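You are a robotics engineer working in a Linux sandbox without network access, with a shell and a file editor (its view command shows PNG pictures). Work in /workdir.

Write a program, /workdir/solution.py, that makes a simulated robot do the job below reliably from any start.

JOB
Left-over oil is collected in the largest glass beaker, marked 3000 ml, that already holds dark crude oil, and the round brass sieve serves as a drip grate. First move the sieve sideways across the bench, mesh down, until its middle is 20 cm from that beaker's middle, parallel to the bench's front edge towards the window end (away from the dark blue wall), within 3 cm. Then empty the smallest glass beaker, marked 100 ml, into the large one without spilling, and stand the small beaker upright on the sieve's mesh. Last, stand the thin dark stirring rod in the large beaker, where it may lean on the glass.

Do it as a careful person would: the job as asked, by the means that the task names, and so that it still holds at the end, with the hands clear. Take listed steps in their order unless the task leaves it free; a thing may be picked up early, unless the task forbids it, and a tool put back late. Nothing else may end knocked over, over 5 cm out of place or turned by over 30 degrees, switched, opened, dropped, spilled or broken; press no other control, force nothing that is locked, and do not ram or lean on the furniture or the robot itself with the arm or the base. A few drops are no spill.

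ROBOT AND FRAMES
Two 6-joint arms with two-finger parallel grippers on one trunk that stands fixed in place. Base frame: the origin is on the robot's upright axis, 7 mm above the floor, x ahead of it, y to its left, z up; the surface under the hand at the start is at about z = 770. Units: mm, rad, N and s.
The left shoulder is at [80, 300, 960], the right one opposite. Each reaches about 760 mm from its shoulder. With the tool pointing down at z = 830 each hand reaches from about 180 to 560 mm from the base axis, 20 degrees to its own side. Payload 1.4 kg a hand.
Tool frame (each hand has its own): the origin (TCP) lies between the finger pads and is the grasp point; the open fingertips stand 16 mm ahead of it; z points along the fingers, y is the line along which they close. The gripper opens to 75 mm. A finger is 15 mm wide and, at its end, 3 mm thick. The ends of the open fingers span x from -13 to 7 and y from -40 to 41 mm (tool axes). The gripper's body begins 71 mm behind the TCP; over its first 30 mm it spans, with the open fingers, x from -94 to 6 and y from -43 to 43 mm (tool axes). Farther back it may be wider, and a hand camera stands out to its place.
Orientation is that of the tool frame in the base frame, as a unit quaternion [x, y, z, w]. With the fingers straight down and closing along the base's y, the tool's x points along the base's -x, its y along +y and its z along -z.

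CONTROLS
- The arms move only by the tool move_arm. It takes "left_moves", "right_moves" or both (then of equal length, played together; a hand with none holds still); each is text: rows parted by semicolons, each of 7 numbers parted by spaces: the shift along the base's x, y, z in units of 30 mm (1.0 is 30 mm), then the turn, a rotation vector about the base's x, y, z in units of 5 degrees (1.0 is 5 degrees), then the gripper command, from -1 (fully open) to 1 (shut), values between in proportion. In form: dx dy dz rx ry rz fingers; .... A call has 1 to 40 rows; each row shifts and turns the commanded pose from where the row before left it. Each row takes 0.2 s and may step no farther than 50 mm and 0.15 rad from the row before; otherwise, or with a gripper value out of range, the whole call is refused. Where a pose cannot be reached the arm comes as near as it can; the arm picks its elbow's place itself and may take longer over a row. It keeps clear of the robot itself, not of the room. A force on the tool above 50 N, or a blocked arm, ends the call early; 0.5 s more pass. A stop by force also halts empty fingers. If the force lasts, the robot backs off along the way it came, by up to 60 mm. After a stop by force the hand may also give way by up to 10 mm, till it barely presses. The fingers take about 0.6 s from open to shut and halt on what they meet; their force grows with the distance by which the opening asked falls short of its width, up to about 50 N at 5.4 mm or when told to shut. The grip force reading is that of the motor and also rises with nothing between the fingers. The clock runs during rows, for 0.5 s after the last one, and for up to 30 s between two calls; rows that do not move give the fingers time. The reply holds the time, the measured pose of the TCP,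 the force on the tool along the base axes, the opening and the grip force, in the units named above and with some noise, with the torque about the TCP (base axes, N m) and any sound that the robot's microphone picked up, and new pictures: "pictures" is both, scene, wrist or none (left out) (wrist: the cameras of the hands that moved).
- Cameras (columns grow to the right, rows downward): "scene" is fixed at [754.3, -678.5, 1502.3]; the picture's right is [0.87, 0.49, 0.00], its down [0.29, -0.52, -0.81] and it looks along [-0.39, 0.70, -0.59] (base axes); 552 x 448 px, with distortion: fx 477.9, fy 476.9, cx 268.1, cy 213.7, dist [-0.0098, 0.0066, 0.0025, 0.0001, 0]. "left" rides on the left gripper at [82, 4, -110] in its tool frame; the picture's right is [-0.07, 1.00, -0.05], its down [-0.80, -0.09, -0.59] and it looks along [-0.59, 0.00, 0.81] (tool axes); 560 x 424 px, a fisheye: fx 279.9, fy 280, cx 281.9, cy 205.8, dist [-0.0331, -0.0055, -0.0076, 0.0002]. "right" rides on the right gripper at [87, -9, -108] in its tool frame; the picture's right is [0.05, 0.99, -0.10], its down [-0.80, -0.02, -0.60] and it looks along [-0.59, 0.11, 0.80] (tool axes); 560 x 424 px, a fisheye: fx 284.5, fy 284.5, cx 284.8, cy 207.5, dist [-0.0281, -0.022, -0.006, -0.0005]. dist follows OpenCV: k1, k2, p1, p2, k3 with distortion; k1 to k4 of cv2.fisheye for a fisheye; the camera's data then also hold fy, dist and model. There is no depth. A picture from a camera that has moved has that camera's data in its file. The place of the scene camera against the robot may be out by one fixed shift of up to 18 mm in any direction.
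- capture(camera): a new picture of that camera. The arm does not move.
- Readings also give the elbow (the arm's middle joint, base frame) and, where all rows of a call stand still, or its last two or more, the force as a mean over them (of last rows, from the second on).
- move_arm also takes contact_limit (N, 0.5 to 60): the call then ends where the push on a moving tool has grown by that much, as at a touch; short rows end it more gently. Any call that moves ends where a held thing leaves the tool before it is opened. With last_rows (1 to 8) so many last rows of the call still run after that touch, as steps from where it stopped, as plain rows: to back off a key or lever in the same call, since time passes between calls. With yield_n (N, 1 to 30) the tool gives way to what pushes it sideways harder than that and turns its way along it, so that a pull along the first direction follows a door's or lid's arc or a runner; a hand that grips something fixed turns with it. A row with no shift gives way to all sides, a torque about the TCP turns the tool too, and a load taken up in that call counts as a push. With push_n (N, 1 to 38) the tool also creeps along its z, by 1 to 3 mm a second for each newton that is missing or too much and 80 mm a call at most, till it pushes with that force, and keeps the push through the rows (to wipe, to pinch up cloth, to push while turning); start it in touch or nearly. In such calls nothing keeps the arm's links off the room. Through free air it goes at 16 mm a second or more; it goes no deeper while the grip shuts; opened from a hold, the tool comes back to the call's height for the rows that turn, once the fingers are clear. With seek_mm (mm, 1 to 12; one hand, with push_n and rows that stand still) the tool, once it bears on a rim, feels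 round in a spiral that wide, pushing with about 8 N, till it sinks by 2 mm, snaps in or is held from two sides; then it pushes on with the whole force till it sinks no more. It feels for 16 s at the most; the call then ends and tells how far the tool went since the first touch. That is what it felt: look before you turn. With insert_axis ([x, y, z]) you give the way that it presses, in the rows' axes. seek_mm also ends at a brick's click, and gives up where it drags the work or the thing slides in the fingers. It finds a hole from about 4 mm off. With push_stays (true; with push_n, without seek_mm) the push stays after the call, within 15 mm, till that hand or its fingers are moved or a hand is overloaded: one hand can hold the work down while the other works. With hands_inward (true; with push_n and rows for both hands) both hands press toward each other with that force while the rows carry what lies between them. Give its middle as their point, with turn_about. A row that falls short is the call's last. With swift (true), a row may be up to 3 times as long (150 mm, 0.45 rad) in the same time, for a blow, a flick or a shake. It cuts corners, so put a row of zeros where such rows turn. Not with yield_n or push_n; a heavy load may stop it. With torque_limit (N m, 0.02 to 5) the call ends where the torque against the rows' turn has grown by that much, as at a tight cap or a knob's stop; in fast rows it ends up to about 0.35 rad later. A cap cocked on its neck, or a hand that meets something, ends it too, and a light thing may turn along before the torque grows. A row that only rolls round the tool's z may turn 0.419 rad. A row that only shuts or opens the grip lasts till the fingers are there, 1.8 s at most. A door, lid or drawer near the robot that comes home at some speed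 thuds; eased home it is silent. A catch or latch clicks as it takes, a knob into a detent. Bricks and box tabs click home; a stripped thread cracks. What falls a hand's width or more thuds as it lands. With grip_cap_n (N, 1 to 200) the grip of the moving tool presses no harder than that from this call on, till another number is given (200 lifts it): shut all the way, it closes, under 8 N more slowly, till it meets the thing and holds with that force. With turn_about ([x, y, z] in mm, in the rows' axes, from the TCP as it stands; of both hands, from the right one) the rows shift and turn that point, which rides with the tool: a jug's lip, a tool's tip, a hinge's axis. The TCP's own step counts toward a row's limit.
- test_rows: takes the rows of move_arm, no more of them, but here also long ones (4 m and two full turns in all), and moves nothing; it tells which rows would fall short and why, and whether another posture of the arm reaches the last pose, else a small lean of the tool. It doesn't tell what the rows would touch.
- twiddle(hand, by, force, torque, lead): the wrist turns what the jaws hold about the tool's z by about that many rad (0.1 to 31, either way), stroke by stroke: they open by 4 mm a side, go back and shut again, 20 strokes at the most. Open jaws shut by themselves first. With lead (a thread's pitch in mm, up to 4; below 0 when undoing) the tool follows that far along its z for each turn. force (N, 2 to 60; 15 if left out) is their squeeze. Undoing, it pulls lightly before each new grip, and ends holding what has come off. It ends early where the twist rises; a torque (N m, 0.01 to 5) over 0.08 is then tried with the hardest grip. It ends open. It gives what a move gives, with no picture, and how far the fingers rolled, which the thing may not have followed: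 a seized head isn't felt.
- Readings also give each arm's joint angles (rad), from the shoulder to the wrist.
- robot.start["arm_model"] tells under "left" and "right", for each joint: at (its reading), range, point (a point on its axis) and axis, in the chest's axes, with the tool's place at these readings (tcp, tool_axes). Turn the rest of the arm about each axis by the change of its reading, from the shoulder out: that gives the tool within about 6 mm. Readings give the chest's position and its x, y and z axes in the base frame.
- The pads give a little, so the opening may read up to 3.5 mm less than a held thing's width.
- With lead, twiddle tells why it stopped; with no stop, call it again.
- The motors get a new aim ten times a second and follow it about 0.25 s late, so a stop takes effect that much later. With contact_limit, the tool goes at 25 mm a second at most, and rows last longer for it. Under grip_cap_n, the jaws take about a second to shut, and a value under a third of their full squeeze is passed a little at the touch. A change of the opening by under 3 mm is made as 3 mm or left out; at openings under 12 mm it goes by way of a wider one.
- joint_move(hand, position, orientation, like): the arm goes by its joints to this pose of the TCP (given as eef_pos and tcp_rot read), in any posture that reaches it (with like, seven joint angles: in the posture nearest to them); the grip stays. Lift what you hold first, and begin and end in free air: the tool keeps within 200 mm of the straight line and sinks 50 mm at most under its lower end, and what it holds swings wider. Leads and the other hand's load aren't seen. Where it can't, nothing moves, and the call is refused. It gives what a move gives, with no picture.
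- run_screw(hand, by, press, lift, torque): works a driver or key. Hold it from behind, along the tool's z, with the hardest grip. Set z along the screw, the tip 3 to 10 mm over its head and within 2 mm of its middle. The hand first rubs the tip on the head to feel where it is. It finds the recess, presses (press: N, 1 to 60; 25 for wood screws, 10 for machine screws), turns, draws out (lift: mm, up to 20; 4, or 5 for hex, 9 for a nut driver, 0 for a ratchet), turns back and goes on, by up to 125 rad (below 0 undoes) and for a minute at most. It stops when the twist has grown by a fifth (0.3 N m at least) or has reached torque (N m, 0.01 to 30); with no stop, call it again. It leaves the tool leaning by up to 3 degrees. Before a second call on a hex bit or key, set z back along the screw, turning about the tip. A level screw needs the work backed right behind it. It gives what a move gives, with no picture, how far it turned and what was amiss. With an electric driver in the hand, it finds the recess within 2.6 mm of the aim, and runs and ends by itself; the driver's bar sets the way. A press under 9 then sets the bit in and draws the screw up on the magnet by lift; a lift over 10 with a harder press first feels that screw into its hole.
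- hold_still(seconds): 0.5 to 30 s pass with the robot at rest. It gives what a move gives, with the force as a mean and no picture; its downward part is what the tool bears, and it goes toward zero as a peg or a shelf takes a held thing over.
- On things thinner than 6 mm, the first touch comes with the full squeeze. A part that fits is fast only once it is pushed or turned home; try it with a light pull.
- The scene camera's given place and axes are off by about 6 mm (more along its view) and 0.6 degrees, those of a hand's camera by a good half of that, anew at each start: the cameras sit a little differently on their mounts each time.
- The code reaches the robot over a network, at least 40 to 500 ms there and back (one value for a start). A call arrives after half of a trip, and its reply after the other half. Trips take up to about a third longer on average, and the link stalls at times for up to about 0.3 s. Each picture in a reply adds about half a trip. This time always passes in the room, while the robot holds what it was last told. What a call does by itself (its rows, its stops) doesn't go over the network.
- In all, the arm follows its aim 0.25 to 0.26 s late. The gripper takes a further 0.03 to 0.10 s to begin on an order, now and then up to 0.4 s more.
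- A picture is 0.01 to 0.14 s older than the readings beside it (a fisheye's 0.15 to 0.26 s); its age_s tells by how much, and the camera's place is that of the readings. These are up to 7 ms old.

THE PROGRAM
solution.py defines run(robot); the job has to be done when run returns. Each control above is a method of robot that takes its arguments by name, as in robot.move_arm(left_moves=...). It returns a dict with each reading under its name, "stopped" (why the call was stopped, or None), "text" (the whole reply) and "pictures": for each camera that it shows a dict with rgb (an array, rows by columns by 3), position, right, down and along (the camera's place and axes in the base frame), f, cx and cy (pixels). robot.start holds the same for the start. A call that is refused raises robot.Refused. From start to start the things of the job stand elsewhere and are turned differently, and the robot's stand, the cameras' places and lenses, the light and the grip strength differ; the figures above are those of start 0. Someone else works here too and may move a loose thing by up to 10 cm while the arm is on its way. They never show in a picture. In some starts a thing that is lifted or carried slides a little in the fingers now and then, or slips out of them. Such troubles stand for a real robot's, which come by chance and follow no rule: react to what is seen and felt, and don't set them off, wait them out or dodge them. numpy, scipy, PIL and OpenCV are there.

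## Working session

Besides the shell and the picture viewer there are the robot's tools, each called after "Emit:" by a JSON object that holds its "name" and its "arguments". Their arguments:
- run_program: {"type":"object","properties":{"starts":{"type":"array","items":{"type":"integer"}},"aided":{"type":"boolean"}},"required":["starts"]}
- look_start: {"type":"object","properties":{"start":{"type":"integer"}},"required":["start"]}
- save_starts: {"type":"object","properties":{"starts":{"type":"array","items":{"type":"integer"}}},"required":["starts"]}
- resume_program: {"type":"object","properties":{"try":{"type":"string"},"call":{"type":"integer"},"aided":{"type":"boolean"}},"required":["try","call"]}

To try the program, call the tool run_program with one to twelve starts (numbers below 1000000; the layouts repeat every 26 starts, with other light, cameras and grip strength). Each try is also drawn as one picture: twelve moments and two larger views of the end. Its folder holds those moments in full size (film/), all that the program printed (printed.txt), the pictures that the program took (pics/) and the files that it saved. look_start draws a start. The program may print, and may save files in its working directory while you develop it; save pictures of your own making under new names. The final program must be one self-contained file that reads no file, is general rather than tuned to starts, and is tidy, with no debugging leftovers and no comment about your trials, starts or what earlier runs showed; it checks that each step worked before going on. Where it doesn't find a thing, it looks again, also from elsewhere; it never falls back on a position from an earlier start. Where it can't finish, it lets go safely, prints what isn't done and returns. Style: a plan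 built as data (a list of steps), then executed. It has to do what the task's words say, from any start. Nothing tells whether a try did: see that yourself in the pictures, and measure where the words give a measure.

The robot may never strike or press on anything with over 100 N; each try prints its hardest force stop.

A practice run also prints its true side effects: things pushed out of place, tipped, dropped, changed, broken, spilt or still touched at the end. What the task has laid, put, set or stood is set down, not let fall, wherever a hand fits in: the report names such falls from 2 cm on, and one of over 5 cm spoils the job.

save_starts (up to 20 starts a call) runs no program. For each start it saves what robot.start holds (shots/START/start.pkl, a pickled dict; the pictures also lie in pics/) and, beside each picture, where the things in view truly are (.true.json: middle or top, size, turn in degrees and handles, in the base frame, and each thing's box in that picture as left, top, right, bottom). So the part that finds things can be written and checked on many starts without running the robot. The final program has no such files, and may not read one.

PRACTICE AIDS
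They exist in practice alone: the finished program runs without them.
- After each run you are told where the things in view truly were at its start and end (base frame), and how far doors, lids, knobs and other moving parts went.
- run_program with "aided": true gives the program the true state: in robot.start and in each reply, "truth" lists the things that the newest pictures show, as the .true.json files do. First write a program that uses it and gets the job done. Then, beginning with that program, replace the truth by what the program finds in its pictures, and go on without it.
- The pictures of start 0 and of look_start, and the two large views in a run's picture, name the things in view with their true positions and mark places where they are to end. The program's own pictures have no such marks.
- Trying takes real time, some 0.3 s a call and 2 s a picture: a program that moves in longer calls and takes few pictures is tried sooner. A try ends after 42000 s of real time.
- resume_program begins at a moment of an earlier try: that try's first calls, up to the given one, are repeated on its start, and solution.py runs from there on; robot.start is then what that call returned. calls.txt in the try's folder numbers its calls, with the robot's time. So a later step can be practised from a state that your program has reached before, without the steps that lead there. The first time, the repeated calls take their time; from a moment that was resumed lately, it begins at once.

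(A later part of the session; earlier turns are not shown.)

```bash
cd /workdir && sed -n 960,1400p solution.py
```

```text
    pixels = view.project((view.arm.tool @ hold.inverse()).carry(rings - shifts[:, None]))
    green = np.log(view.rgb + 8) @ np.float32([-0.7, 1, -0.3])
    tint, seen = np.tanh((blur(green, 2.7) - blur(green, 8)) / 0.015), sample(view.clear, pixels)
    score = (sample(tint, pixels) * seen).sum(1) / (seen.sum(1) + 0.3 * len(rings))
    if score.max() < 0.08 + score[abs(shifts[:, 2]) <= 4].max():
        return hold
    return hold.shifted(shifts[np.argmax(score), 2] * UP)


def find_hold(views, earlier, bench, arm):
    own = first(view for view in views if view.arm is arm)
    if arm.load.name == "rod":
        return find_rod_hold([view for view in views if view is not own], earlier, bench, arm)
    return find_beaker_hold(own) if own and arm.load.name == "small" else arm.load.hold


def holds_oil(view):
    """Whether the beaker in this camera's hand is much darker near its foot than near its rim."""
    pose, shape = view.arm.tool @ view.arm.load.hold.inverse(), view.arm.load.shape
    radius, height = shape[0, 0], shape[-1, 2]
    band = np.array([(-0.8 * radius, y, z) for y in range(-14, 15, 2) for z in range(0, 11, 2)])
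    low, high = (np.median(sample(view.light, view.project(pose.carry(band + share * height * UP))))
                 for share in (0.09, 0.7))
    return math.exp(low - high) < OIL_DARKNESS


# ---------------------------------------------------------------------------- keeping clear

PLATFORM_FRONT, PLATFORM_TOP = 165.0, 862.0
NIMBLE_PARTS = ("finger", "thumb", "load")
NIMBLE_MARGIN, BULKY_MARGIN, TRAVEL_MARGIN = 4.0, 9.0, 22.0
ZONE_MARGINS, ZONE_HEIGHTS = np.array([90.0, 330.0, 125.0]), np.array([230.0, 230.0, 600.0])
REST = (-30, -35, 100, 65, -20, -60)

# A thing in the hand: the tool's pose and the thing's outline, in axes that stand on its foot.
Load = namedtuple("Load", "name hold shape")


class Room:
    """What is known of the bench and the things on it, and ways that keep clear of them."""

    def __init__(self, arms, bench, edge, things):
        self.arms, self.bench, self.edge, self.things = arms, bench, edge, things
        self.zone = np.full(3, -np.inf)
        self.foreseen, self.doubt = False, 0.0
        self._idle = {}
        self.widen_zone()

    def _zone_axes(self):
        aside = np.cross(UP, self.edge.inward)
        return np.array([-aside, aside, self.edge.inward]).T

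    def widen_zone(self):
        """Other things may stand anywhere but around the job's own: right, left and behind."""
        reached = np.array([thing.middle for thing in self.things.values()]) @ self._zone_axes()
        self.zone = np.maximum(self.zone, reached.max(0) + ZONE_MARGINS)

    def foresee(self, doubt=0.0, **things):
        """The room with the idle hand at rest and these things moved or (None) gone.

        The doubt, in mm and degrees, is the leeway that ways in it have to keep.
        """
        room = copy.copy(self)
        room.foreseen, room.doubt = True, self.doubt + doubt
        room.things = {name: thing for name, thing in {**self.things, **things}.items() if thing}
        room.widen_zone()
        return room

    def within(self, point, name):
        return apart(point, self.things[name].top) < self.things[name].radius

    def carried(self, load):
        """The names of the things that go along with a load."""
        if load and load.name == "sieve" and self.within(self.things["small"].top, "sieve"):
            return ["sieve", "small"]
        return [load.name] if load else []

    def receive(self, arm):
        """Take over the thing that has left this hand, on whatever lies under it."""
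        (name, hold, shape), arm.load, arm.droop = arm.load, None, np.zeros(6)
        pose = arm.tool @ hold.inverse()
        if name == "rod":
            rod = Rod(*pose.carry(shape[[0, -1]]))
            if not self.within(rod.near, "large"):
                middle, half = at_height(rod.middle, self.bench + ROD_RADIUS), rod.length / 2
                rod = Rod(*(middle + np.outer([-half, half], level(bearing(rod.along)))))
            self.things[name] = rod
        else:
            ground = self.bench + MESH_HEIGHT * (name == "small" and self.within(pose.p, "sieve"))
            self.things[name] = Round(at_height(pose.p, ground + shape[-1, 2]), shape[0, 0])

    def _idle_arm(self, arm):
        """The other arm, as balls."""
        other = next(a for a in self.arms.values() if a is not arm)
        q = other.posture(REST) if self.foreseen and not other.load else other.q
        if q.tobytes() not in self._idle:
            balls = [np.insert(points[::1 + len(points) // 9], 3, max(radius, 25), 1)
                     for points, radius in other.parts(q, other.opening, other.load).values()]
            self._idle[q.tobytes()] = np.vstack(balls)
        return self._idle[q.tobytes()]

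    def clearance(self, arm, q, opening, load=None, grounded=False):
        """The least room to spare around the arm; grounded fingers or loads may touch the bench."""
        parts = arm.parts(q, opening, load)
        points = np.vstack([part[0] for part in parts.values()])
        counts = [len(part[0]) for part in parts.values()]
        nimble = np.repeat([name in NIMBLE_PARTS for name in parts], counts)
        needed = np.where(nimble, NIMBLE_MARGIN, BULKY_MARGIN)
        needed += np.repeat([part[1] for part in parts.values()], counts)
        balls, height = self._idle_arm(arm), points[:, 2] - self.bench
        before_edge = self.edge.offset - points @ self.edge.inward
        carried = self.carried(load)
        gaps = [thing.gaps(points) for name, thing in self.things.items() if name not in carried]
        gaps += [np.where(nimble & grounded, np.inf, np.maximum(height, before_edge)),
                 np.maximum(np.maximum(self.zone - points @ self._zone_axes(),
                                       height[:, None] - ZONE_HEIGHTS).min(1), before_edge + 30),
                 np.maximum(points[:, 2] - PLATFORM_TOP, points[:, 0] - PLATFORM_FRONT),
                 (cdist(points, balls[:, :3]) - balls[:, 3]).min(1)]
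        return (np.min(gaps, 0) - needed).min()

    def trace(self, arm, corners, opening, load=None, grounded=False):
        """Postures that take the load, or else the tool, straight through these poses, or None."""
        def posture(pose):
            q = arm.joints_for(pose @ load.hold if load else pose, self.doubt * DEG)
            free = q is not None and self.clearance(arm, q, opening, load, grounded) >= self.doubt
            return q if free else None

        if any(posture(pose) is None for pose in corners[::-1]):
            return None
        poses = through(*corners)
        way = list(itertools.takewhile(lambda q: q is not None, map(posture, poses)))
        return way if len(way) == len(poses) else None

    def route(self, arm, start, goal, opening, load=None):
        """A short, roomy way between two postures that keeps a beaker or sieve upright, or None."""
        ends = [(arm.true_links(q).tool, self.clearance(arm, q, opening, load))
                for q in (start, goal)]

        def roomy(q, care):
            tool = arm.true_links(q).tool
            if load and load.name != "rod":
                poses = (tool, ends[0][0], ends[1][0])
                upright = [(pose.R @ load.hold.R.T)[2, 2] for pose in poses]
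                if upright[0] < min(upright[1:]) - 0.008:
                    return False
            eased = [spare - 2 + 0.15 * care * norm(tool.p - end.p) for end, spare in ends]
            return self.clearance(arm, q, opening, load) >= min(care * TRAVEL_MARGIN, *eased)

        def waypoints():
            for where, how in ((0, 0), (1, 1), (0.5, 0.5), (0, 0.5), (1, 0.5), (0, 1), (1, 0)):
                place, axes = (arm.true_links(start + share * (goal - start)).tool
                               for share in (where, how))
                for rise, back in itertools.product((0, 60, 130, 220, 320), (-70, 0, 70, 150)):
                    shift = rise * UP - back * level(bearing(place.p - arm.hub))
                    yield arm.joints_for(Pose(place.p + shift, axes.R))

        for care in (1.0, 0.5, 0.1):
            stops = [q for q in waypoints() if q is not None and roomy(q, care)]
            nodes = np.array([start, goal] + stops)
            lengths, passable = cdist(nodes, nodes) + 0.2, set()
            for _ in range(400):
                before, path = dijkstra(lengths, indices=0, return_predecessors=True)[1], [1]
                while path[0] > 0:
                    path.insert(0, before[path[0]])
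                if path[0] < 0:
                    break
                untried = [leg for leg in zip(path, path[1:]) if leg not in passable]
                if not untried:
                    return list(polyline(nodes[path], 0.02))
                for a, b in untried:
                    way = polyline(nodes[[a, b]], 0.02)
                    if all(roomy(q, care) for q in itertools.chain(way[3::8], way)):
                        passable.add((a, b))
                    else:
                        lengths[a, b] = lengths[b, a] = np.inf
        return None


# ---------------------------------------------------------------------------- planning grasps

SIEVE_DISTANCE = 200.0
OPENINGS = {"sieve": 34.0, "small": FULL_OPEN, "rod": 28.0}
LIFTS = {"sieve": 16.0, "small": 30.0, "rod": 30.0}
ROD_RELEASE, PINCH_DEPTH, RAKE_HEIGHT = 20.0, 13.0, 17.0
POUR_TILTS, POUR_SPARE = (0, 20, 40, 55, 68, 80, 92, 106), 12.0
LEAST_DEPTH = 9.0  # of the grasp below the small beaker's rim

# pose: the thing's axes; back: the shift to where the approach begins; grounded: tips on the bench.
Grasp = namedtuple("Grasp", "cost arm load pose back grounded")
Taking = namedtuple("Taking", "arm way grasp lift")
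Placing = namedtuple("Placing", "arm way opening back")
Pouring = namedtuple("Pouring", "arm way")
Raking = namedtuple("Raking", "arm way drawn")


def cylinder(radius, height):
    circle = radius * ring(int(radius))
    return np.vstack([circle + z * UP for z in np.linspace(0, height, int(height / 12) + 1)])


def sieve_grasps(room, arm):
    """Pinches of the sieve's wall, to the left or right of its middle."""
    top, radius = room.things["sieve"]
    height, ahead = top[2] - room.bench, bearing(top - arm.hub)
    shape = cylinder(radius, height)
    styles = ((60, 15), (50, 15), (42, 15), (38, 14), (36, 12), (35, 9), (34, 7), (33, 5))
    for side, (pitch, depth), skew in itertools.product((1, -1), styles, range(-45, 46, 15)):
        hold = Pose(np.array([0, side * radius, height - depth]), attitude(0, pitch * DEG))
        pose = Pose(at_height(top, room.bench), about_z(ahead + skew * DEG))
        cost = abs(pitch - 55) + abs(skew - 15 * side) / 3 + 20 * (arm.name == "right") - 5 * side
        yield Grasp(cost, arm, Load("sieve", hold, shape), pose, 55 * UP - 25 * pose.R[:, 0], False)


def beaker_grasps(room, arm):
    """Grasps around the small beaker from above and behind, near the tips and clear of its lip."""
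    top, radius = room.things["small"]
    height, ahead = top[2] - room.bench, bearing(top - arm.hub)
    shape = cylinder(radius, height)
    styles = ((36, 29, 1), (35, 27, 5), (31, 23, 6), (28, 20, 7), (25, 16, 8), (45, 27, 5),
              (22, 14, 8))
    for rank, (pitch, depth, short) in enumerate(styles):
        axes = attitude(0, pitch * DEG)
        load = Load("small", Pose((height - depth) * UP - short * axes[:, 2], axes), shape)
        for skew in range(-48, 49, 12):
            pose = Pose(at_height(top, room.bench), about_z(ahead + skew * DEG))
            yield Grasp(10 * rank + abs(skew), arm, load, pose, 45 * UP - 60 * pose.R[:, 0], False)


def level_rod(foot, along, dive):
    """The axes of a level rod that the fingers come at from its side, diving by so many degrees."""
    inward = math.cos(dive * DEG) * np.cross(UP, along) - math.sin(dive * DEG) * UP
    return Pose(foot, np.array([inward, np.cross(along, inward), along]).T)


def rod_grasps(room, arm):
    """Full grasps of an end that juts out over the edge; fingertip pinches over the bench."""
    rod, (inward, offset) = room.things["rod"], room.edge
    length = rod.length
    shape = polyline([(0, 0, 0), (0, 0, length)], 5)
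    pinches = [(40 + abs(pitch - 15), 90, pitch, length - 11) for pitch in (15, 8, 0)]
    pinches += [(200 * (1 - share) - pitch, 90, pitch, share * length)
                for share in (0.5, 0.3, 0.08) for pitch in range(0, -51, -10)]
    for foot, head in (rod[::-1], rod):
        along = unit(head - foot)
        styles = [(*pinch, PINCH_DEPTH) for pinch in pinches
                  if (foot + pinch[-1] * along) @ inward > offset + 10]
        if head @ inward < offset - 15:
            styles += [(abs(dive - 90) / 5 + 50 - pitch - 2 * inset, dive, pitch, length - inset, 5)
                       for dive in range(30, 151, 15) for pitch in (22, 12) for inset in (14, 9)]
        if foot @ inward < offset - 15:
            styles += [(200 - pitch - inset, 90, pitch, inset, 7)
                       for pitch in (-20, -30) for inset in (14, 9)]
        for cost, dive, pitch, height, depth in styles:
            axes, pose = attitude(0, pitch * DEG), level_rod(foot, along, dive)
            load = Load("rod", Pose(height * UP - depth * axes[:, 2], axes), shape)
            yield Grasp(cost, arm, load, pose, -50 * pose.R[:, 0], depth == PINCH_DEPTH)


GRASPS = {"sieve": sieve_grasps, "small": beaker_grasps, "rod": rod_grasps}


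def plan_taking(room, name, uses, hopeless=None):
    """The best grasp of a thing, by either hand, from which all of these uses can be planned."""
    hopeless, opening = set() if hopeless is None else hopeless, OPENINGS[name]
    cleared = room.foresee(**{name: None})
    grasps = [grasp for arm in room.arms.values() for grasp in GRASPS[name](room, arm)]
    grasps.sort(key=lambda grasp: grasp.cost + apart(grasp.pose.p, grasp.arm.hub) / 20)
    for grasp in grasps:
        _, arm, load, pose, back, grounded = grasp
        kind = (arm, tuple(load.hold.p.round(1)))
        if kind in hopeless:
            continue
        tool, lifted = pose @ load.hold, pose.shifted(LIFTS[name] * UP)
        approach = room.trace(arm, [tool.shifted(back), tool], opening, None, grounded)
        lift = approach and cleared.trace(arm, [tool, lifted @ load.hold], opening, None, True)
        if lift and all(use(room, arm, load, lifted) for use in uses):
            return Taking(arm, approach, grasp, lift)
        if lift and name != "sieve":
            hopeless.add(kind)
    return None


# ---------------------------------------------------------------------------- planning what follows

def plan_use(room, arm, uses):
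    """The plan of the first of these uses that is possible with the load as it is held now."""
    start = arm.true_links(arm.goal).tool @ arm.load.hold.inverse()
    return first(use(room, arm, arm.load, start) for use in uses)


def placing(room, arm, load, poses, opening, back):
    """A way that takes the load through these poses and lets the opened hand back out, or None."""
    way = room.trace(arm, poses, opening, load, True)
    tool = poses[-1] @ load.hold
    later = room.foresee(**{load.name: None})
    leaving = way and later.trace(arm, [tool, tool.shifted(back)], opening, None, True)
    return leaving and Placing(arm, way, opening, back)


def plan_return(room, arm, grasp):
    """Setting the load down where it was taken."""
    name = arm.load.name
    poses = [grasp.pose.shifted(LIFTS[name] * UP), grasp.pose]
    return first(placing(room, arm, load, poses, OPENINGS[name], grasp.back)
                 for load in (arm.load, grasp.load))


def sieve_goal(room):
    """To the large beaker's left for one who faces the bench, which is toward the window end."""
    foot = at_height(room.things["large"].top, room.bench)
    return foot + SIEVE_DISTANCE * np.cross(UP, room.edge.inward)


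def plan_sieve_move(room, arm, load, start):
    """Low over the bench on an arc around the large beaker, ending a little short if it must."""
    centre, goal = at_height(room.things["large"].top, start.p[2]), sieve_goal(room)
    ahead = bearing(goal - arm.hub)

    def plan(short, twist, skipped):
        end = goal - short * level(ahead)
        sweep = math.remainder(bearing(end - centre) - bearing(start.p - centre), 2 * math.pi)
        shares = np.linspace(0, 1, 9)[skipped:]
        radii = apart(start.p, centre) * (1 - shares) + apart(end, centre) * shares
        places = centre + radii[:, None] * level(bearing(start.p - centre) + sweep * shares)
        spin = ahead - bearing(start.p - arm.hub) + twist * DEG
        headings = bearing(start.R[:, 0]) + spin * shares
        poses = [Pose(place, about_z(heading)) for place, heading in zip(places, headings)]
        return placing(room, arm, load, poses + [Pose(end, poses[-1].R)], OPENINGS["sieve"],
                       55 * UP - 45 * level(headings[-1]))

    at_rim = load.shape[-1, 2] - load.hold.p[2] < 8
    styles = itertools.product(range(0, 16 if at_rim else 11, 5), (0, -15, 15, -30, 30), (0, 1))
    return first(itertools.starmap(plan, styles))


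def plan_pour(room, arm, load, start):
    """Tilting the small beaker about its lip, which stays low over the large one's mouth.

    The lip lies at a slant to the side of straight ahead. The slant is kept as small as the arm
    allows, so that the oil runs out in front of the lower finger.
    """
    large, radius, height = room.things["large"], load.shape[0, 0], load.shape[-1, 2]
    ahead = bearing(large.top - arm.hub)
    if height - load.hold.p[2] < LEAST_DEPTH:
        return None

    def plan(most_slant, short, side, yaw):
        middle = large.top - 10 * level(ahead + side * math.pi / 2)

        def tilted(tilt, slant, rise):
            lip = level(side * slant * DEG)
            axes = turn(tilt * DEG * np.cross(UP, lip))
            axes = about_z(ahead + side * yaw * DEG - bearing(axes @ load.hold.R[:, 2])) @ axes
            spot = middle - short * max(1, 2 - tilt / 45) * level(ahead) + rise * UP
            pose = Pose(spot - axes @ (radius * lip + height * UP), axes)
            leeway = [pose.shifted(5 * level(ahead)), pose.shifted(-POUR_SPARE * UP)]
            return room.trace(arm, leeway, 2 * radius, load) and pose

        def lowest(tilt):
            limit = np.interp(tilt, (55, 92, 106), (most_slant, 57, 72))
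            slants = np.arange(45, limit, 5) if tilt > 45 else (limit, 90)
            rises = range(20, 70 if tilt > 50 else 100, 6) if tilt else [height + 30]
            return first(tilted(tilt, slant, rise) for slant in slants for rise in rises)

        poses = list(itertools.takewhile(bool, map(lowest, POUR_TILTS[::-1])))[::-1]
        way = len(poses) == len(POUR_TILTS) and room.trace(arm, poses, 2 * radius, load)
        return way and Pouring(arm, way)

    styles = [(57, 8), (57, 18), (57, 28)]
    if load.hold.p[0] < -3:
        styles += [(67, 28), (72, 36), (79, 40)]
    return first(plan(*style, side, yaw)
                 for style in styles for yaw in (20, 0, 40, 60) for side in (1, -1))


def standing(room, arm, load, spot):
    """Standing the small beaker upright on a spot."""
    def plan(skew):
        pose = Pose(spot, about_z(bearing(spot - arm.hub) + skew * DEG))
        above = pose.shifted(65 * UP - 12 * pose.R[:, 0])
        return placing(room, arm, load, [above, pose], FULL_OPEN, 55 * UP - 60 * pose.R[:, 0])

    return first(map(plan, (0, -12, 12, -24, 24, -36, 36)))


def plan_on_mesh(room, arm, load, start):
    middle = at_height(room.things["sieve"].top, room.bench + MESH_HEIGHT)
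    ahead = level(bearing(middle - arm.hub))
    return first(standing(room, arm, load, middle - short * ahead) for short in (0, 12, 24))


def plan_between_hands(room, arm, load, start):
    """Standing the small beaker on the bench where both hands reach it well."""
    inward, offset = room.edge
    spots = [at_height((offset + depth) * inward + aside * np.cross(UP, inward), room.bench)
             for depth in (75, 105, 135) for aside in range(-500, 501, 25)]
    others = [thing for name, thing in room.things.items() if name != "small"]
    spots = [spot for spot in spots if all(thing.gaps(spot[None])[0] > 85 for thing in others)]
    hubs = [either.hub for either in room.arms.values()]
    spots.sort(key=lambda spot: max(abs(apart(spot, hub) - 450) for hub in hubs))
    return first(standing(room, arm, load, spot) for spot in spots[:15])


def plan_raking(room, arm, load, start):
    """Drawing the small beaker into reach with the level rod, so low that it cannot tip."""
    (top, radius), length = room.things["small"], load.shape[-1, 2]
    ahead, cleared = bearing(top - arm.hub), room.foresee(small=None)
    if load.hold.p[2] > 0.2 * length:
        return None

    def plan(stroke, slant, swing, side, dive):
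        slants = np.linspace(slant, slant + swing, 5) * DEG
        outwards, pulls = level(ahead + side * slants), level(ahead + side * (slants + math.pi / 2))
        track = top + stroke / 4 * (np.cumsum(pulls, 0) - pulls)
        feet = track - (radius + ROD_RADIUS) * pulls - (length - 35) * outwards
        poses = [level_rod(at_height(foot, room.bench + RAKE_HEIGHT), outward, dive)
                 for foot, outward in zip(feet, outwards)]
        coming = [poses[0].shifted(rise * UP - 14 * pulls[0]) for rise in (75, 0)]
        leaving = [poses[-1].shifted(rise * UP - 20 * pulls[-1]) for rise in (0, 75)]
        way = (room.trace(arm, coming, 2 * ROD_RADIUS, load)
               and cleared.trace(arm, coming + poses + leaving, 2 * ROD_RADIUS, load))
        drawn = Round(track[-1] - 12 * pulls[-1], radius)
        taking = way and plan_taking(room.foresee(small=drawn), "small", [])
        return taking and Raking(arm, way, drawn)

    styles = itertools.product(range(50, 111, 15), range(70, 29, -5), (30, 20, 10), (1, -1),
                               range(30, 151, 10))
    return first(itertools.starmap(plan, styles))


def plan_rod_in_beaker(room, arm, load, start):
    """Lowering the rod onto the large beaker's floor, so that it tips little to meet the glass."""
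    (top, radius), length = room.things["large"], load.shape[-1, 2]
    floor, inner = at_height(top, room.bench + FLOOR_HEIGHT), radius - 2 * ROD_RADIUS
    if load.hold.p[2] < 0.8 * length:
        return None
    stances = []
    for beyond, aside, toward, lean in itertools.product(
            range(-24, 41, 8), (0, 14, -14, 28, -28), np.arange(0, 360, 30) * DEG,
            np.array([8, 13, 18, 23]) * DEG):
        foot = np.array([beyond, aside, 0]) - length * math.sin(lean) * level(toward)
```

```bash
cd /workdir && sed -n 1400,1876p solution.py
```

```text
        foot = np.array([beyond, aside, 0]) - length * math.sin(lean) * level(toward)
        if norm(foot) < inner - 15:
            passed = foot @ level(toward)
            to_wall = math.sqrt(passed ** 2 + inner ** 2 - foot @ foot) - passed
            resting = math.asin(to_wall / length)
            fall = length / 2 * (math.cos(lean) - math.cos(resting))
            cost = fall + 15 * abs(resting - 22 * DEG)
            stances += [(cost + abs(skew) / 10, skew, foot, toward, lean) for skew in (0, 20, -20)]

    def plan(skew, foot, toward, lean):
        facing = about_z(bearing(top - arm.hub) + skew * DEG)
        final = Pose(floor + facing @ foot, facing @ turn(lean * level(toward + math.pi / 2)))
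        above, back = at_height((final.p + floor) / 2, top[2] + 30), 45 * UP - 25 * facing[:, 0]
        entries = (Pose(above, facing @ about_y(-slant * DEG)) for slant in (10, 25))
        return first(placing(room, arm, load, [entry, final], ROD_RELEASE, back)
                     for entry in entries)

    return first(plan(*stance[1:]) for stance in sorted(stances, key=lambda stance: stance[0]))


def plan_rod_laid_anew(room, arm, load, start):
    """Laying the rod down again where one of its ends can be taken to stand it in the beaker."""
    (inward, offset), length = room.edge, load.shape[-1, 2]
    aside, here = np.cross(UP, inward), start.carry([0, 0, length / 2])
    if load.hold.p[2] > 0.8 * length:
        return None
    options, hopeless = [], {4.0: set(), 0.0: set()}
    for shift, twist in itertools.product(range(-60, 241, 30), range(-120, 121, 20)):
        axes = about_z(twist * DEG) @ start.R
        square = abs(axes[:, 2] @ inward)
        depths = [(60, 25 + square * length / 2)]
        if square > 0.7:
            depths.append((0, square * (length / 2 - 42)))
        for cost, depth in depths:
            middle = (offset + depth) * inward + (here @ aside + shift) * aside
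            foot = at_height(middle, room.bench + ROD_RADIUS) - length / 2 * axes[:, 2]
            options.append((cost + abs(shift) / 4 + abs(twist) / 2, Pose(foot, axes)))

    def plan(doubt, pose):
        later = room.foresee(doubt, rod=Rod(*pose.carry(load.shape[[0, -1]])))
        laying = placing(room, arm, load, [pose.shifted(30 * UP), pose], OPENINGS["rod"], 50 * UP)
        taking = laying and plan_taking(later, "rod", [plan_rod_in_beaker], hopeless[doubt])
        return taking and laying

    options.sort(key=lambda option: option[0])
    return first(plan(doubt, pose) for doubt in hopeless for _, pose in options)


# ---------------------------------------------------------------------------- moving

BRISK, CAREFUL, SLOW, GENTLE = 26.0, 14.0, 7.0, 4.0  # mm a row
TURN_LEVER = 230.0  # mm that a turn of 1 rad counts for
MOST_ROWS = 40
MOST_LAG = 32.0
GRIP_FORCE = 40.0


def paced(arm, way, pace, least_rows=0):
    """One posture a row along the way, in runs that fit a call and begin and end gently."""
    way = polyline(way, 0.05)
    tools = [arm.links(q).tool for q in way]
    strides = [max(norm(b.p - a.p), TURN_LEVER * norm(turn_of(b.R @ a.R.T)))
               for a, b in zip(tools, tools[1:])]
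    strides = np.maximum(strides, TURN_LEVER * abs(np.diff(way, axis=0)).max(1))
    effort = np.r_[0, np.cumsum(strides / pace + 1e-9)]
    runs = int(effort[-1] / (MOST_ROWS - 4)) + 1
    count = max(least_rows, math.ceil(effort[-1] / runs) + 3)
    speeds = np.minimum(4, np.minimum(np.arange(count) + 1, count - np.arange(count)))
    shares = (np.arange(runs)[:, None] + np.cumsum(speeds) / speeds.sum()) / runs
    return np.stack([np.interp(shares * effort[-1], effort, joint) for joint in way.T], -1)


class Body:
    """The robot: it moves its arms along ways of postures, and takes pictures."""

    def __init__(self, robot):
        self.robot = robot
        self.arms = {name: Arm(name, robot.start) for name in HANDS}

    def _read(self, reply):
        for arm in self.arms.values():
            arm.read(reply)

    def wait(self, seconds):
        self._read(self.robot.hold_still(seconds=seconds))

    def pictures(self, *cameras):
        self.wait(0.5)
        return [View(name, self.robot.capture(camera=name)["pictures"][name], self.arms)
                for name in cameras]

    def play(self, postures):
        """One call, in which each of the given arms goes through its postures."""
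        before = {arm: (arm.aim, arm.goal, arm.lead.copy()) for arm in postures}
        moves = {arm.name + "_moves": ";".join(arm.row_to(q) for q in run)
                 for arm, run in postures.items()}
        try:
            reply = self.robot.move_arm(grip_cap_n=GRIP_FORCE, **moves)
        except self.robot.Refused as refusal:
            for arm in postures:
                arm.aim, arm.goal, arm.lead = before[arm]
            raise Trouble("a move was refused: %s" % refusal) from None
        self._read(reply)
        for arm in postures:
            if reply["stopped"] or arm.name + " hand out of reach" in reply["text"]:
                arm.aim = arm.reading
                arm.relax()
        if reply["stopped"]:
            raise Trouble("a move was stopped: %s" % reply["stopped"])
        for arm in self.arms.values():
            if arm.load and not arm.grips(arm.load):
                raise Trouble("the %s hand has lost its hold" % arm.name)

    def follow(self, arm, way, pace):
        for run in paced(arm, [arm.goal, *way], pace):
            self.play({arm: run})
            if arm.lag > MOST_LAG:
                arm.relax()
                self.play({arm: [arm.goal] * 2})
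                raise Trouble("something holds the %s arm back" % arm.name)
            if arm.load:
                arm.droop += np.clip(0.6 * (arm.goal - arm.q), -DEG, DEG)
                arm.droop = np.clip(arm.droop, -3 * DEG, 3 * DEG)

    def together(self, goals):
        """Move the arms at once, each straight to its posture."""
        ways = {arm: [arm.goal, goal] for arm, goal in goals.items()}
        rows = max(paced(arm, way, BRISK).shape[1] for arm, way in ways.items())
        for runs in zip(*(paced(arm, way, BRISK, rows) for arm, way in ways.items())):
            self.play(dict(zip(ways, runs)))

    def settle(self, arm, within=2.0):
        """Lead the command by what the soft joints still lack."""
        for _ in range(3):
            if arm.lag < within:
                return
            arm.lead += np.clip(0.7 * (arm.goal - arm.q), -DEG, DEG)
            self.play({arm: [arm.goal]})

    def sink(self, arm, depth):
        lower = arm.joints_for(arm.true_links(arm.goal).tool.shifted(-depth * UP))
        if lower is None:
            raise Trouble("the %s hand reaches no lower" % arm.name)
        self.play({arm: [lower]})

    def touch_down(self, arm):
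        """Sink in small steps till the hand no longer follows; only bare tips stay pressed on."""
        heights, steps = [arm.reading.p[2]], 3 if arm.load else 4
        while len(heights) <= steps or heights[-1 - steps] - heights[-1] > 2.8:
            if len(heights) > 15:
                raise Trouble("the %s hand feels nothing under it" % arm.name)
            self.sink(arm, 3)
            heights.append(arm.reading.p[2])
        arm.relax()
        self.sink(arm, 0 if arm.load else 2.5)

    def set_fingers(self, arm, opening):
        arm.aimed_opening = opening
        self.play({arm: [arm.goal] * 3})


# ---------------------------------------------------------------------------- the job

RISE = (0, -10, -20, 18, 0, 0)
LOOKOUTS = ((10, 0, 85, 83, 0, 0), (5, -12, 82, 78, -25, 55), (25, 22, 50, 83, 0, 0),
            (38, -25, 97, 78, 10, -55))
TITLES = {"sieve": "the sieve", "large": "the large beaker", "small": "the small beaker",
          "rod": "the rod"}
STOPOVERS = {"small": [plan_between_hands], "rod": [plan_rod_laid_anew], "sieve": []}
NEARBY, FAR_AND_WIDE = 140.0, 350.0
ATTEMPTS = 4


class Job:
    """What the robot knows and has done, with the steps of the job and their checks."""

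    def __init__(self, robot):
        self.body = Body(robot)
        self.arms = self.body.arms
        self.calibration = Calibration(self.arms)
        self.album = [View(name, picture, self.arms)
                      for name, picture in robot.start["pictures"].items()]
        self.room = None
        self.attempts = Counter()
        self.grasps = {}
        self.unseen = set()  # things whose place no picture has confirmed
        self.poured = False

    # ------------------------------------------------------------------------ looking

    def pictures(self, *cameras):
        views = self.body.pictures(*cameras)
        for view in views:
            self.calibration.add(view)
        return views

    def find(self, name, views, edge, known=None, reach=0):
        """A thing on the bench, or None if the views don't show it well."""
        bench = self.calibration.bench
        if name == "rod":
            grid = Grid.around(known.middle, known.length / 2 + reach, 2.0) if known else WORK_AREA
            thing, score = find_rod(views, bench, edge, grid, known)
        else:
            step = 2.0 if name == "small" else 3.0
            grid = (Grid.around(known.top, known.radius + reach, step) if known
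                    else Grid(*SEARCHED, step))
            thing, score = find_round(name, views, bench, grid, known)
        doubtful = name == "small" and not (known and apart(thing.top, known.top) < 25)
        return thing if score >= (SURE_SCORE if doubtful else LEAST_SCORE) else None

    def find_again(self, name, views, reach):
        known, large, standing = self.room.things[name], self.room.things["large"], None
        if name == "rod" and name in self.grasps and apart(known.middle, large.top) < 120:
            standing = find_standing_rod(views, self.album, self.room.bench, large, known.length)
        return standing or self.find(name, views, self.room.edge, known, reach)

    def update(self, views, wanted, reach):
        """Take the things' places and the hands' holds from these views; tells of any change."""
        changed = False
        for name, old in self.room.things.items():
            arm = self.holder(name)
            if arm:
                hold = find_hold(views, self.album, self.room.bench, arm)
                changed |= hold is not arm.load.hold
                arm.load = arm.load._replace(hold=hold)
            elif not (name == "rod" and self.rod_is_in_beaker()):
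                new = self.find_again(name, views, reach if name == wanted else NEARBY)
                shift = norm(new.middle - old.middle) if new else 0
                if new and (name in self.unseen or shift > (30 if name == "rod" else 10)):
                    self.room.things[name] = new
                    self.unseen.discard(name)
                    changed |= shift > 8
        if "rod" not in self.unseen and not self.rod_is_in_beaker():
            self.album += views
        self.room.widen_zone()
        return changed

    def look(self, wanted=None):
        """Look at all things, and from elsewhere till the wanted one shows; tells of any change."""
        self.unseen |= {wanted} - {None}
        views = self.pictures("scene", *HANDS)
        changed = self.update(views, wanted, NEARBY)
        if wanted in self.unseen:
            for posture, arm in itertools.product(LOOKOUTS, self.arms.values()):
                if wanted in self.unseen and not arm.load:
                    with contextlib.suppress(Trouble):
                        self.travel(arm, arm.posture(posture))
                        views = views[1:] + self.pictures(arm.name)
                        changed |= self.update(views, wanted, FAR_AND_WIDE)
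            self.park()
        if wanted in self.unseen:
            raise Trouble("%s is not to be seen as it should be" % TITLES[wanted])
        return changed

    # ------------------------------------------------------------------------ handling

    def holder(self, name):
        return first(arm for arm in self.arms.values() if arm.load and arm.load.name == name)

    def travel(self, arm, goal):
        if norm(goal - arm.goal) > 0.002:
            opening = max(arm.opening, arm.aimed_opening)
            way = self.room.route(arm, arm.goal, goal, opening, arm.load)
            if not way:
                raise Trouble("the %s arm finds no free way" % arm.name)
            self.body.follow(arm, way, CAREFUL if arm.load else BRISK)

    def park(self, but=None):
        for arm in self.arms.values():
            if arm is not but and not arm.load:
                arm.aimed_opening = 0
                self.travel(arm, arm.posture(REST))

    def back_off(self, arm, shift):
        way = map(arm.joints_for, through(arm.tool, arm.tool.shifted(shift))[1:])
        self.body.follow(arm, [arm.goal] + [q for q in way if q is not None], SLOW)

    def line_up(self, make_plan, wanted=None):
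        """Go to where a planned way begins and look; plan anew for as long as things change."""
        plan, changed = None, True
        for _ in range(6):
            plan = make_plan(self.room.foresee()) or not changed and plan
            if not plan:
                return None
            self.park(but=plan.arm)
            if not plan.arm.load:
                plan.arm.aimed_opening = OPENINGS[wanted]
            self.travel(plan.arm, plan.way[0])
            if not changed:
                return plan
            changed = self.look(wanted)
        raise Trouble("the things don't stay in their places")

    def take(self, name, wishes):
        """Grasp and lift a thing so that the first possible of these lists of uses can follow."""
        if name in self.unseen:
            self.look(name)
        plan = self.line_up(
            lambda room: first(plan_taking(room, name, uses) for uses in wishes), name)
        self.unseen.add(name)
        if not plan:
            raise Trouble("no hand can get hold of " + TITLES[name])
        arm, way, grasp, lift = plan
        self.body.follow(arm, way[:-1] if grasp.grounded else way, SLOW)
        self.body.settle(arm)
        if grasp.grounded:
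            self.body.touch_down(arm)
        self.body.set_fingers(arm, 0)
        if not arm.grips(grasp.load):
            raise Trouble("the fingers have missed " + TITLES[name])
        arm.load, self.grasps[name] = grasp.load, grasp
        self.body.follow(arm, lift[1:], SLOW)
        return arm

    def put(self, plan):
        """Follow a planned way, set the load down by touch, let go, and see where it stands."""
        arm, name = plan.arm, plan.arm.load.name
        self.body.follow(arm, plan.way[:-1], SLOW)
        self.body.settle(arm, 4.0)
        self.body.touch_down(arm)
        self.room.receive(arm)
        self.body.set_fingers(arm, plan.opening)
        self.back_off(arm, plan.back)
        self.park()
        self.look(name)

    def put_aside(self, arm, *uses):
        """Set the load down as the first possible use says, or else where it was taken."""
        grasp = self.grasps[arm.load.name]
        plan = self.line_up(lambda room: plan_use(room, arm, uses) or plan_return(room, arm, grasp))
        if not plan:
            raise Trouble("there is no place to set down " + TITLES[arm.load.name])
        self.put(plan)

    def bring(self, name, use, target, *later):
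        """Hold a thing where its use at the target begins, by way of a new grasp if need be."""
        self.empty_hands(but=name)
        wishes = [[use, *later], [use]] if later else [[use]]
        wishes += [[stopover] for stopover in STOPOVERS[name]]
        for _ in range(3):
            arm = self.holder(name) or self.take(name, wishes)
            plan = self.line_up(lambda room: plan_use(room, arm, [use]), target)
            if plan:
                return plan
            self.put_aside(arm, *STOPOVERS[name])
        raise Trouble(TITLES[name] + " cannot be brought to where it belongs")

    def empty_hands(self, but=None):
        for arm in self.arms.values():
            if arm.load and arm.load.name != but:
                self.put_aside(arm)

    def recover(self):
        """After trouble: take away the hands that hold nothing, and see where things are now."""
        for arm in self.arms.values():
            if arm.load and not arm.grips(arm.load):
                self.room.receive(arm)
            if not arm.load and arm.tool.p[2] < self.room.bench + 260:
                at_beaker = apart(arm.tool.p, self.room.things["small"].top) < 45
                opening = FULL_OPEN if at_beaker else max(arm.opening, ROD_RELEASE)
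                self.body.set_fingers(arm, opening)
                self.back_off(arm, 40 * UP - 45 * arm.tool.R[:, 2])
        self.park()
        self.look()

    # ------------------------------------------------------------------------ steps and checks

    def survey(self):
        """Each further survey adds pictures from farther out to the sides."""
        arms, swing = self.arms.values(), 10 * (sum(self.attempts.values()) - 1)
        self.body.together({arm: arm.goal + arm.posture(RISE) for arm in arms})
        for posture in [*(np.array(LOOKOUTS) - [swing, 0, 0, 0, 0, 0]), REST]:
            self.body.together({arm: arm.posture(posture) for arm in arms})
            self.album += self.body.pictures(*HANDS)
        self.album += self.body.pictures("scene")
        if not self.calibration.survey(self.album):
            raise Trouble("the two hands' pictures don't match")
        edge = find_edge(self.album, self.calibration.bench)
        things = {name: self.find(name, self.album, edge) for name in TITLES}
        for name, thing in things.items():
            if not thing:
                raise Trouble(TITLES[name] + " is not to be seen")
        self.room = Room(self.arms, self.calibration.bench, edge, things)

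    def knows_bench(self):
        return self.room is not None

    def move_sieve(self):
        self.put(self.bring("sieve", plan_sieve_move, "large"))

    def sieve_is_placed(self):
        miss = apart(self.room.things["sieve"].top, sieve_goal(self.room))
        return "sieve" not in self.unseen and miss < (26 if self.poured else 22)

    def rake_beaker(self):
        arm, way, drawn = self.bring("rod", plan_raking, "small")
        self.unseen.add("small")
        for piece in np.array_split(way, 6):
            self.body.follow(arm, piece, GENTLE)
        self.room.things["small"] = drawn
        self.look("small")
        self.put_aside(arm)

    def beaker_is_in_reach(self):
        return self.poured or self.holder("small") or plan_taking(self.room.foresee(), "small", [])

    def pour(self):
        arm, way = self.bring("small", plan_pour, "large", plan_on_mesh)
        try:
            for piece in np.array_split(way, 6):
                self.body.follow(arm, piece, SLOW)
            self.body.wait(4)
        finally:
            if arm.grips(arm.load):
                reached = np.argmin(norm(way - arm.q))
                self.body.follow(arm, way[reached::-1], CAREFUL)
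        view, = self.pictures(arm.name)
        arm.load = arm.load._replace(hold=find_beaker_hold(view))
        self.poured = not holds_oil(view)

    def has_poured(self):
        return self.poured

    def stand_beaker(self):
        self.put(self.bring("small", plan_on_mesh, "sieve"))

    def beaker_is_on_mesh(self):
        small = self.room.things["small"]
        return "small" not in self.unseen and self.room.within(small.top, "sieve")

    def stand_rod(self):
        self.put(self.bring("rod", plan_rod_in_beaker, "large"))

    def rod_is_in_beaker(self):
        rod = self.room.things["rod"]
        stands = rod.along[2] > 0.3 and self.room.within(rod.middle, "large")
        return "rod" not in self.unseen and stands

    def carry_out(self, plan):
        """Keep doing the first step whose check fails; gives the steps that are left undone."""
        while True:
            undone = list(itertools.dropwhile(lambda step: step.check(self), plan))
            if not undone or self.attempts[undone[0]] == ATTEMPTS:
                break
            self.attempts[undone[0]] += 1
            self.attempt(undone[0].what, undone[0].do)
        self.attempt("let go", Job.empty_hands)
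        return undone

    def attempt(self, what, do):
        try:
            do(self)
        except Trouble as trouble:
            print("Trouble while trying to %s: %s." % (what, trouble))
            if self.knows_bench():
                with contextlib.suppress(Trouble):
                    self.recover()


Step = namedtuple("Step", "what do check")

PLAN = [
    Step("look over the bench", Job.survey, Job.knows_bench),
    Step("move the sieve to 20 cm beside the large beaker", Job.move_sieve, Job.sieve_is_placed),
    Step("get the small beaker within reach", Job.rake_beaker, Job.beaker_is_in_reach),
    Step("empty the small beaker into the large one", Job.pour, Job.has_poured),
    Step("stand the small beaker on the sieve's mesh", Job.stand_beaker, Job.beaker_is_on_mesh),
    Step("stand the rod in the large beaker", Job.stand_rod, Job.rod_is_in_beaker),
]


def run(robot):
    undone = Job(robot).carry_out(PLAN)
    if undone:
        print("Not done: %s." % "; ".join(step.what for step in undone))
    else:
        print("The job is done.")
```

```bash
cd /workdir && cp solution.py dev/final_v1.py
```

```text
(no output)
```

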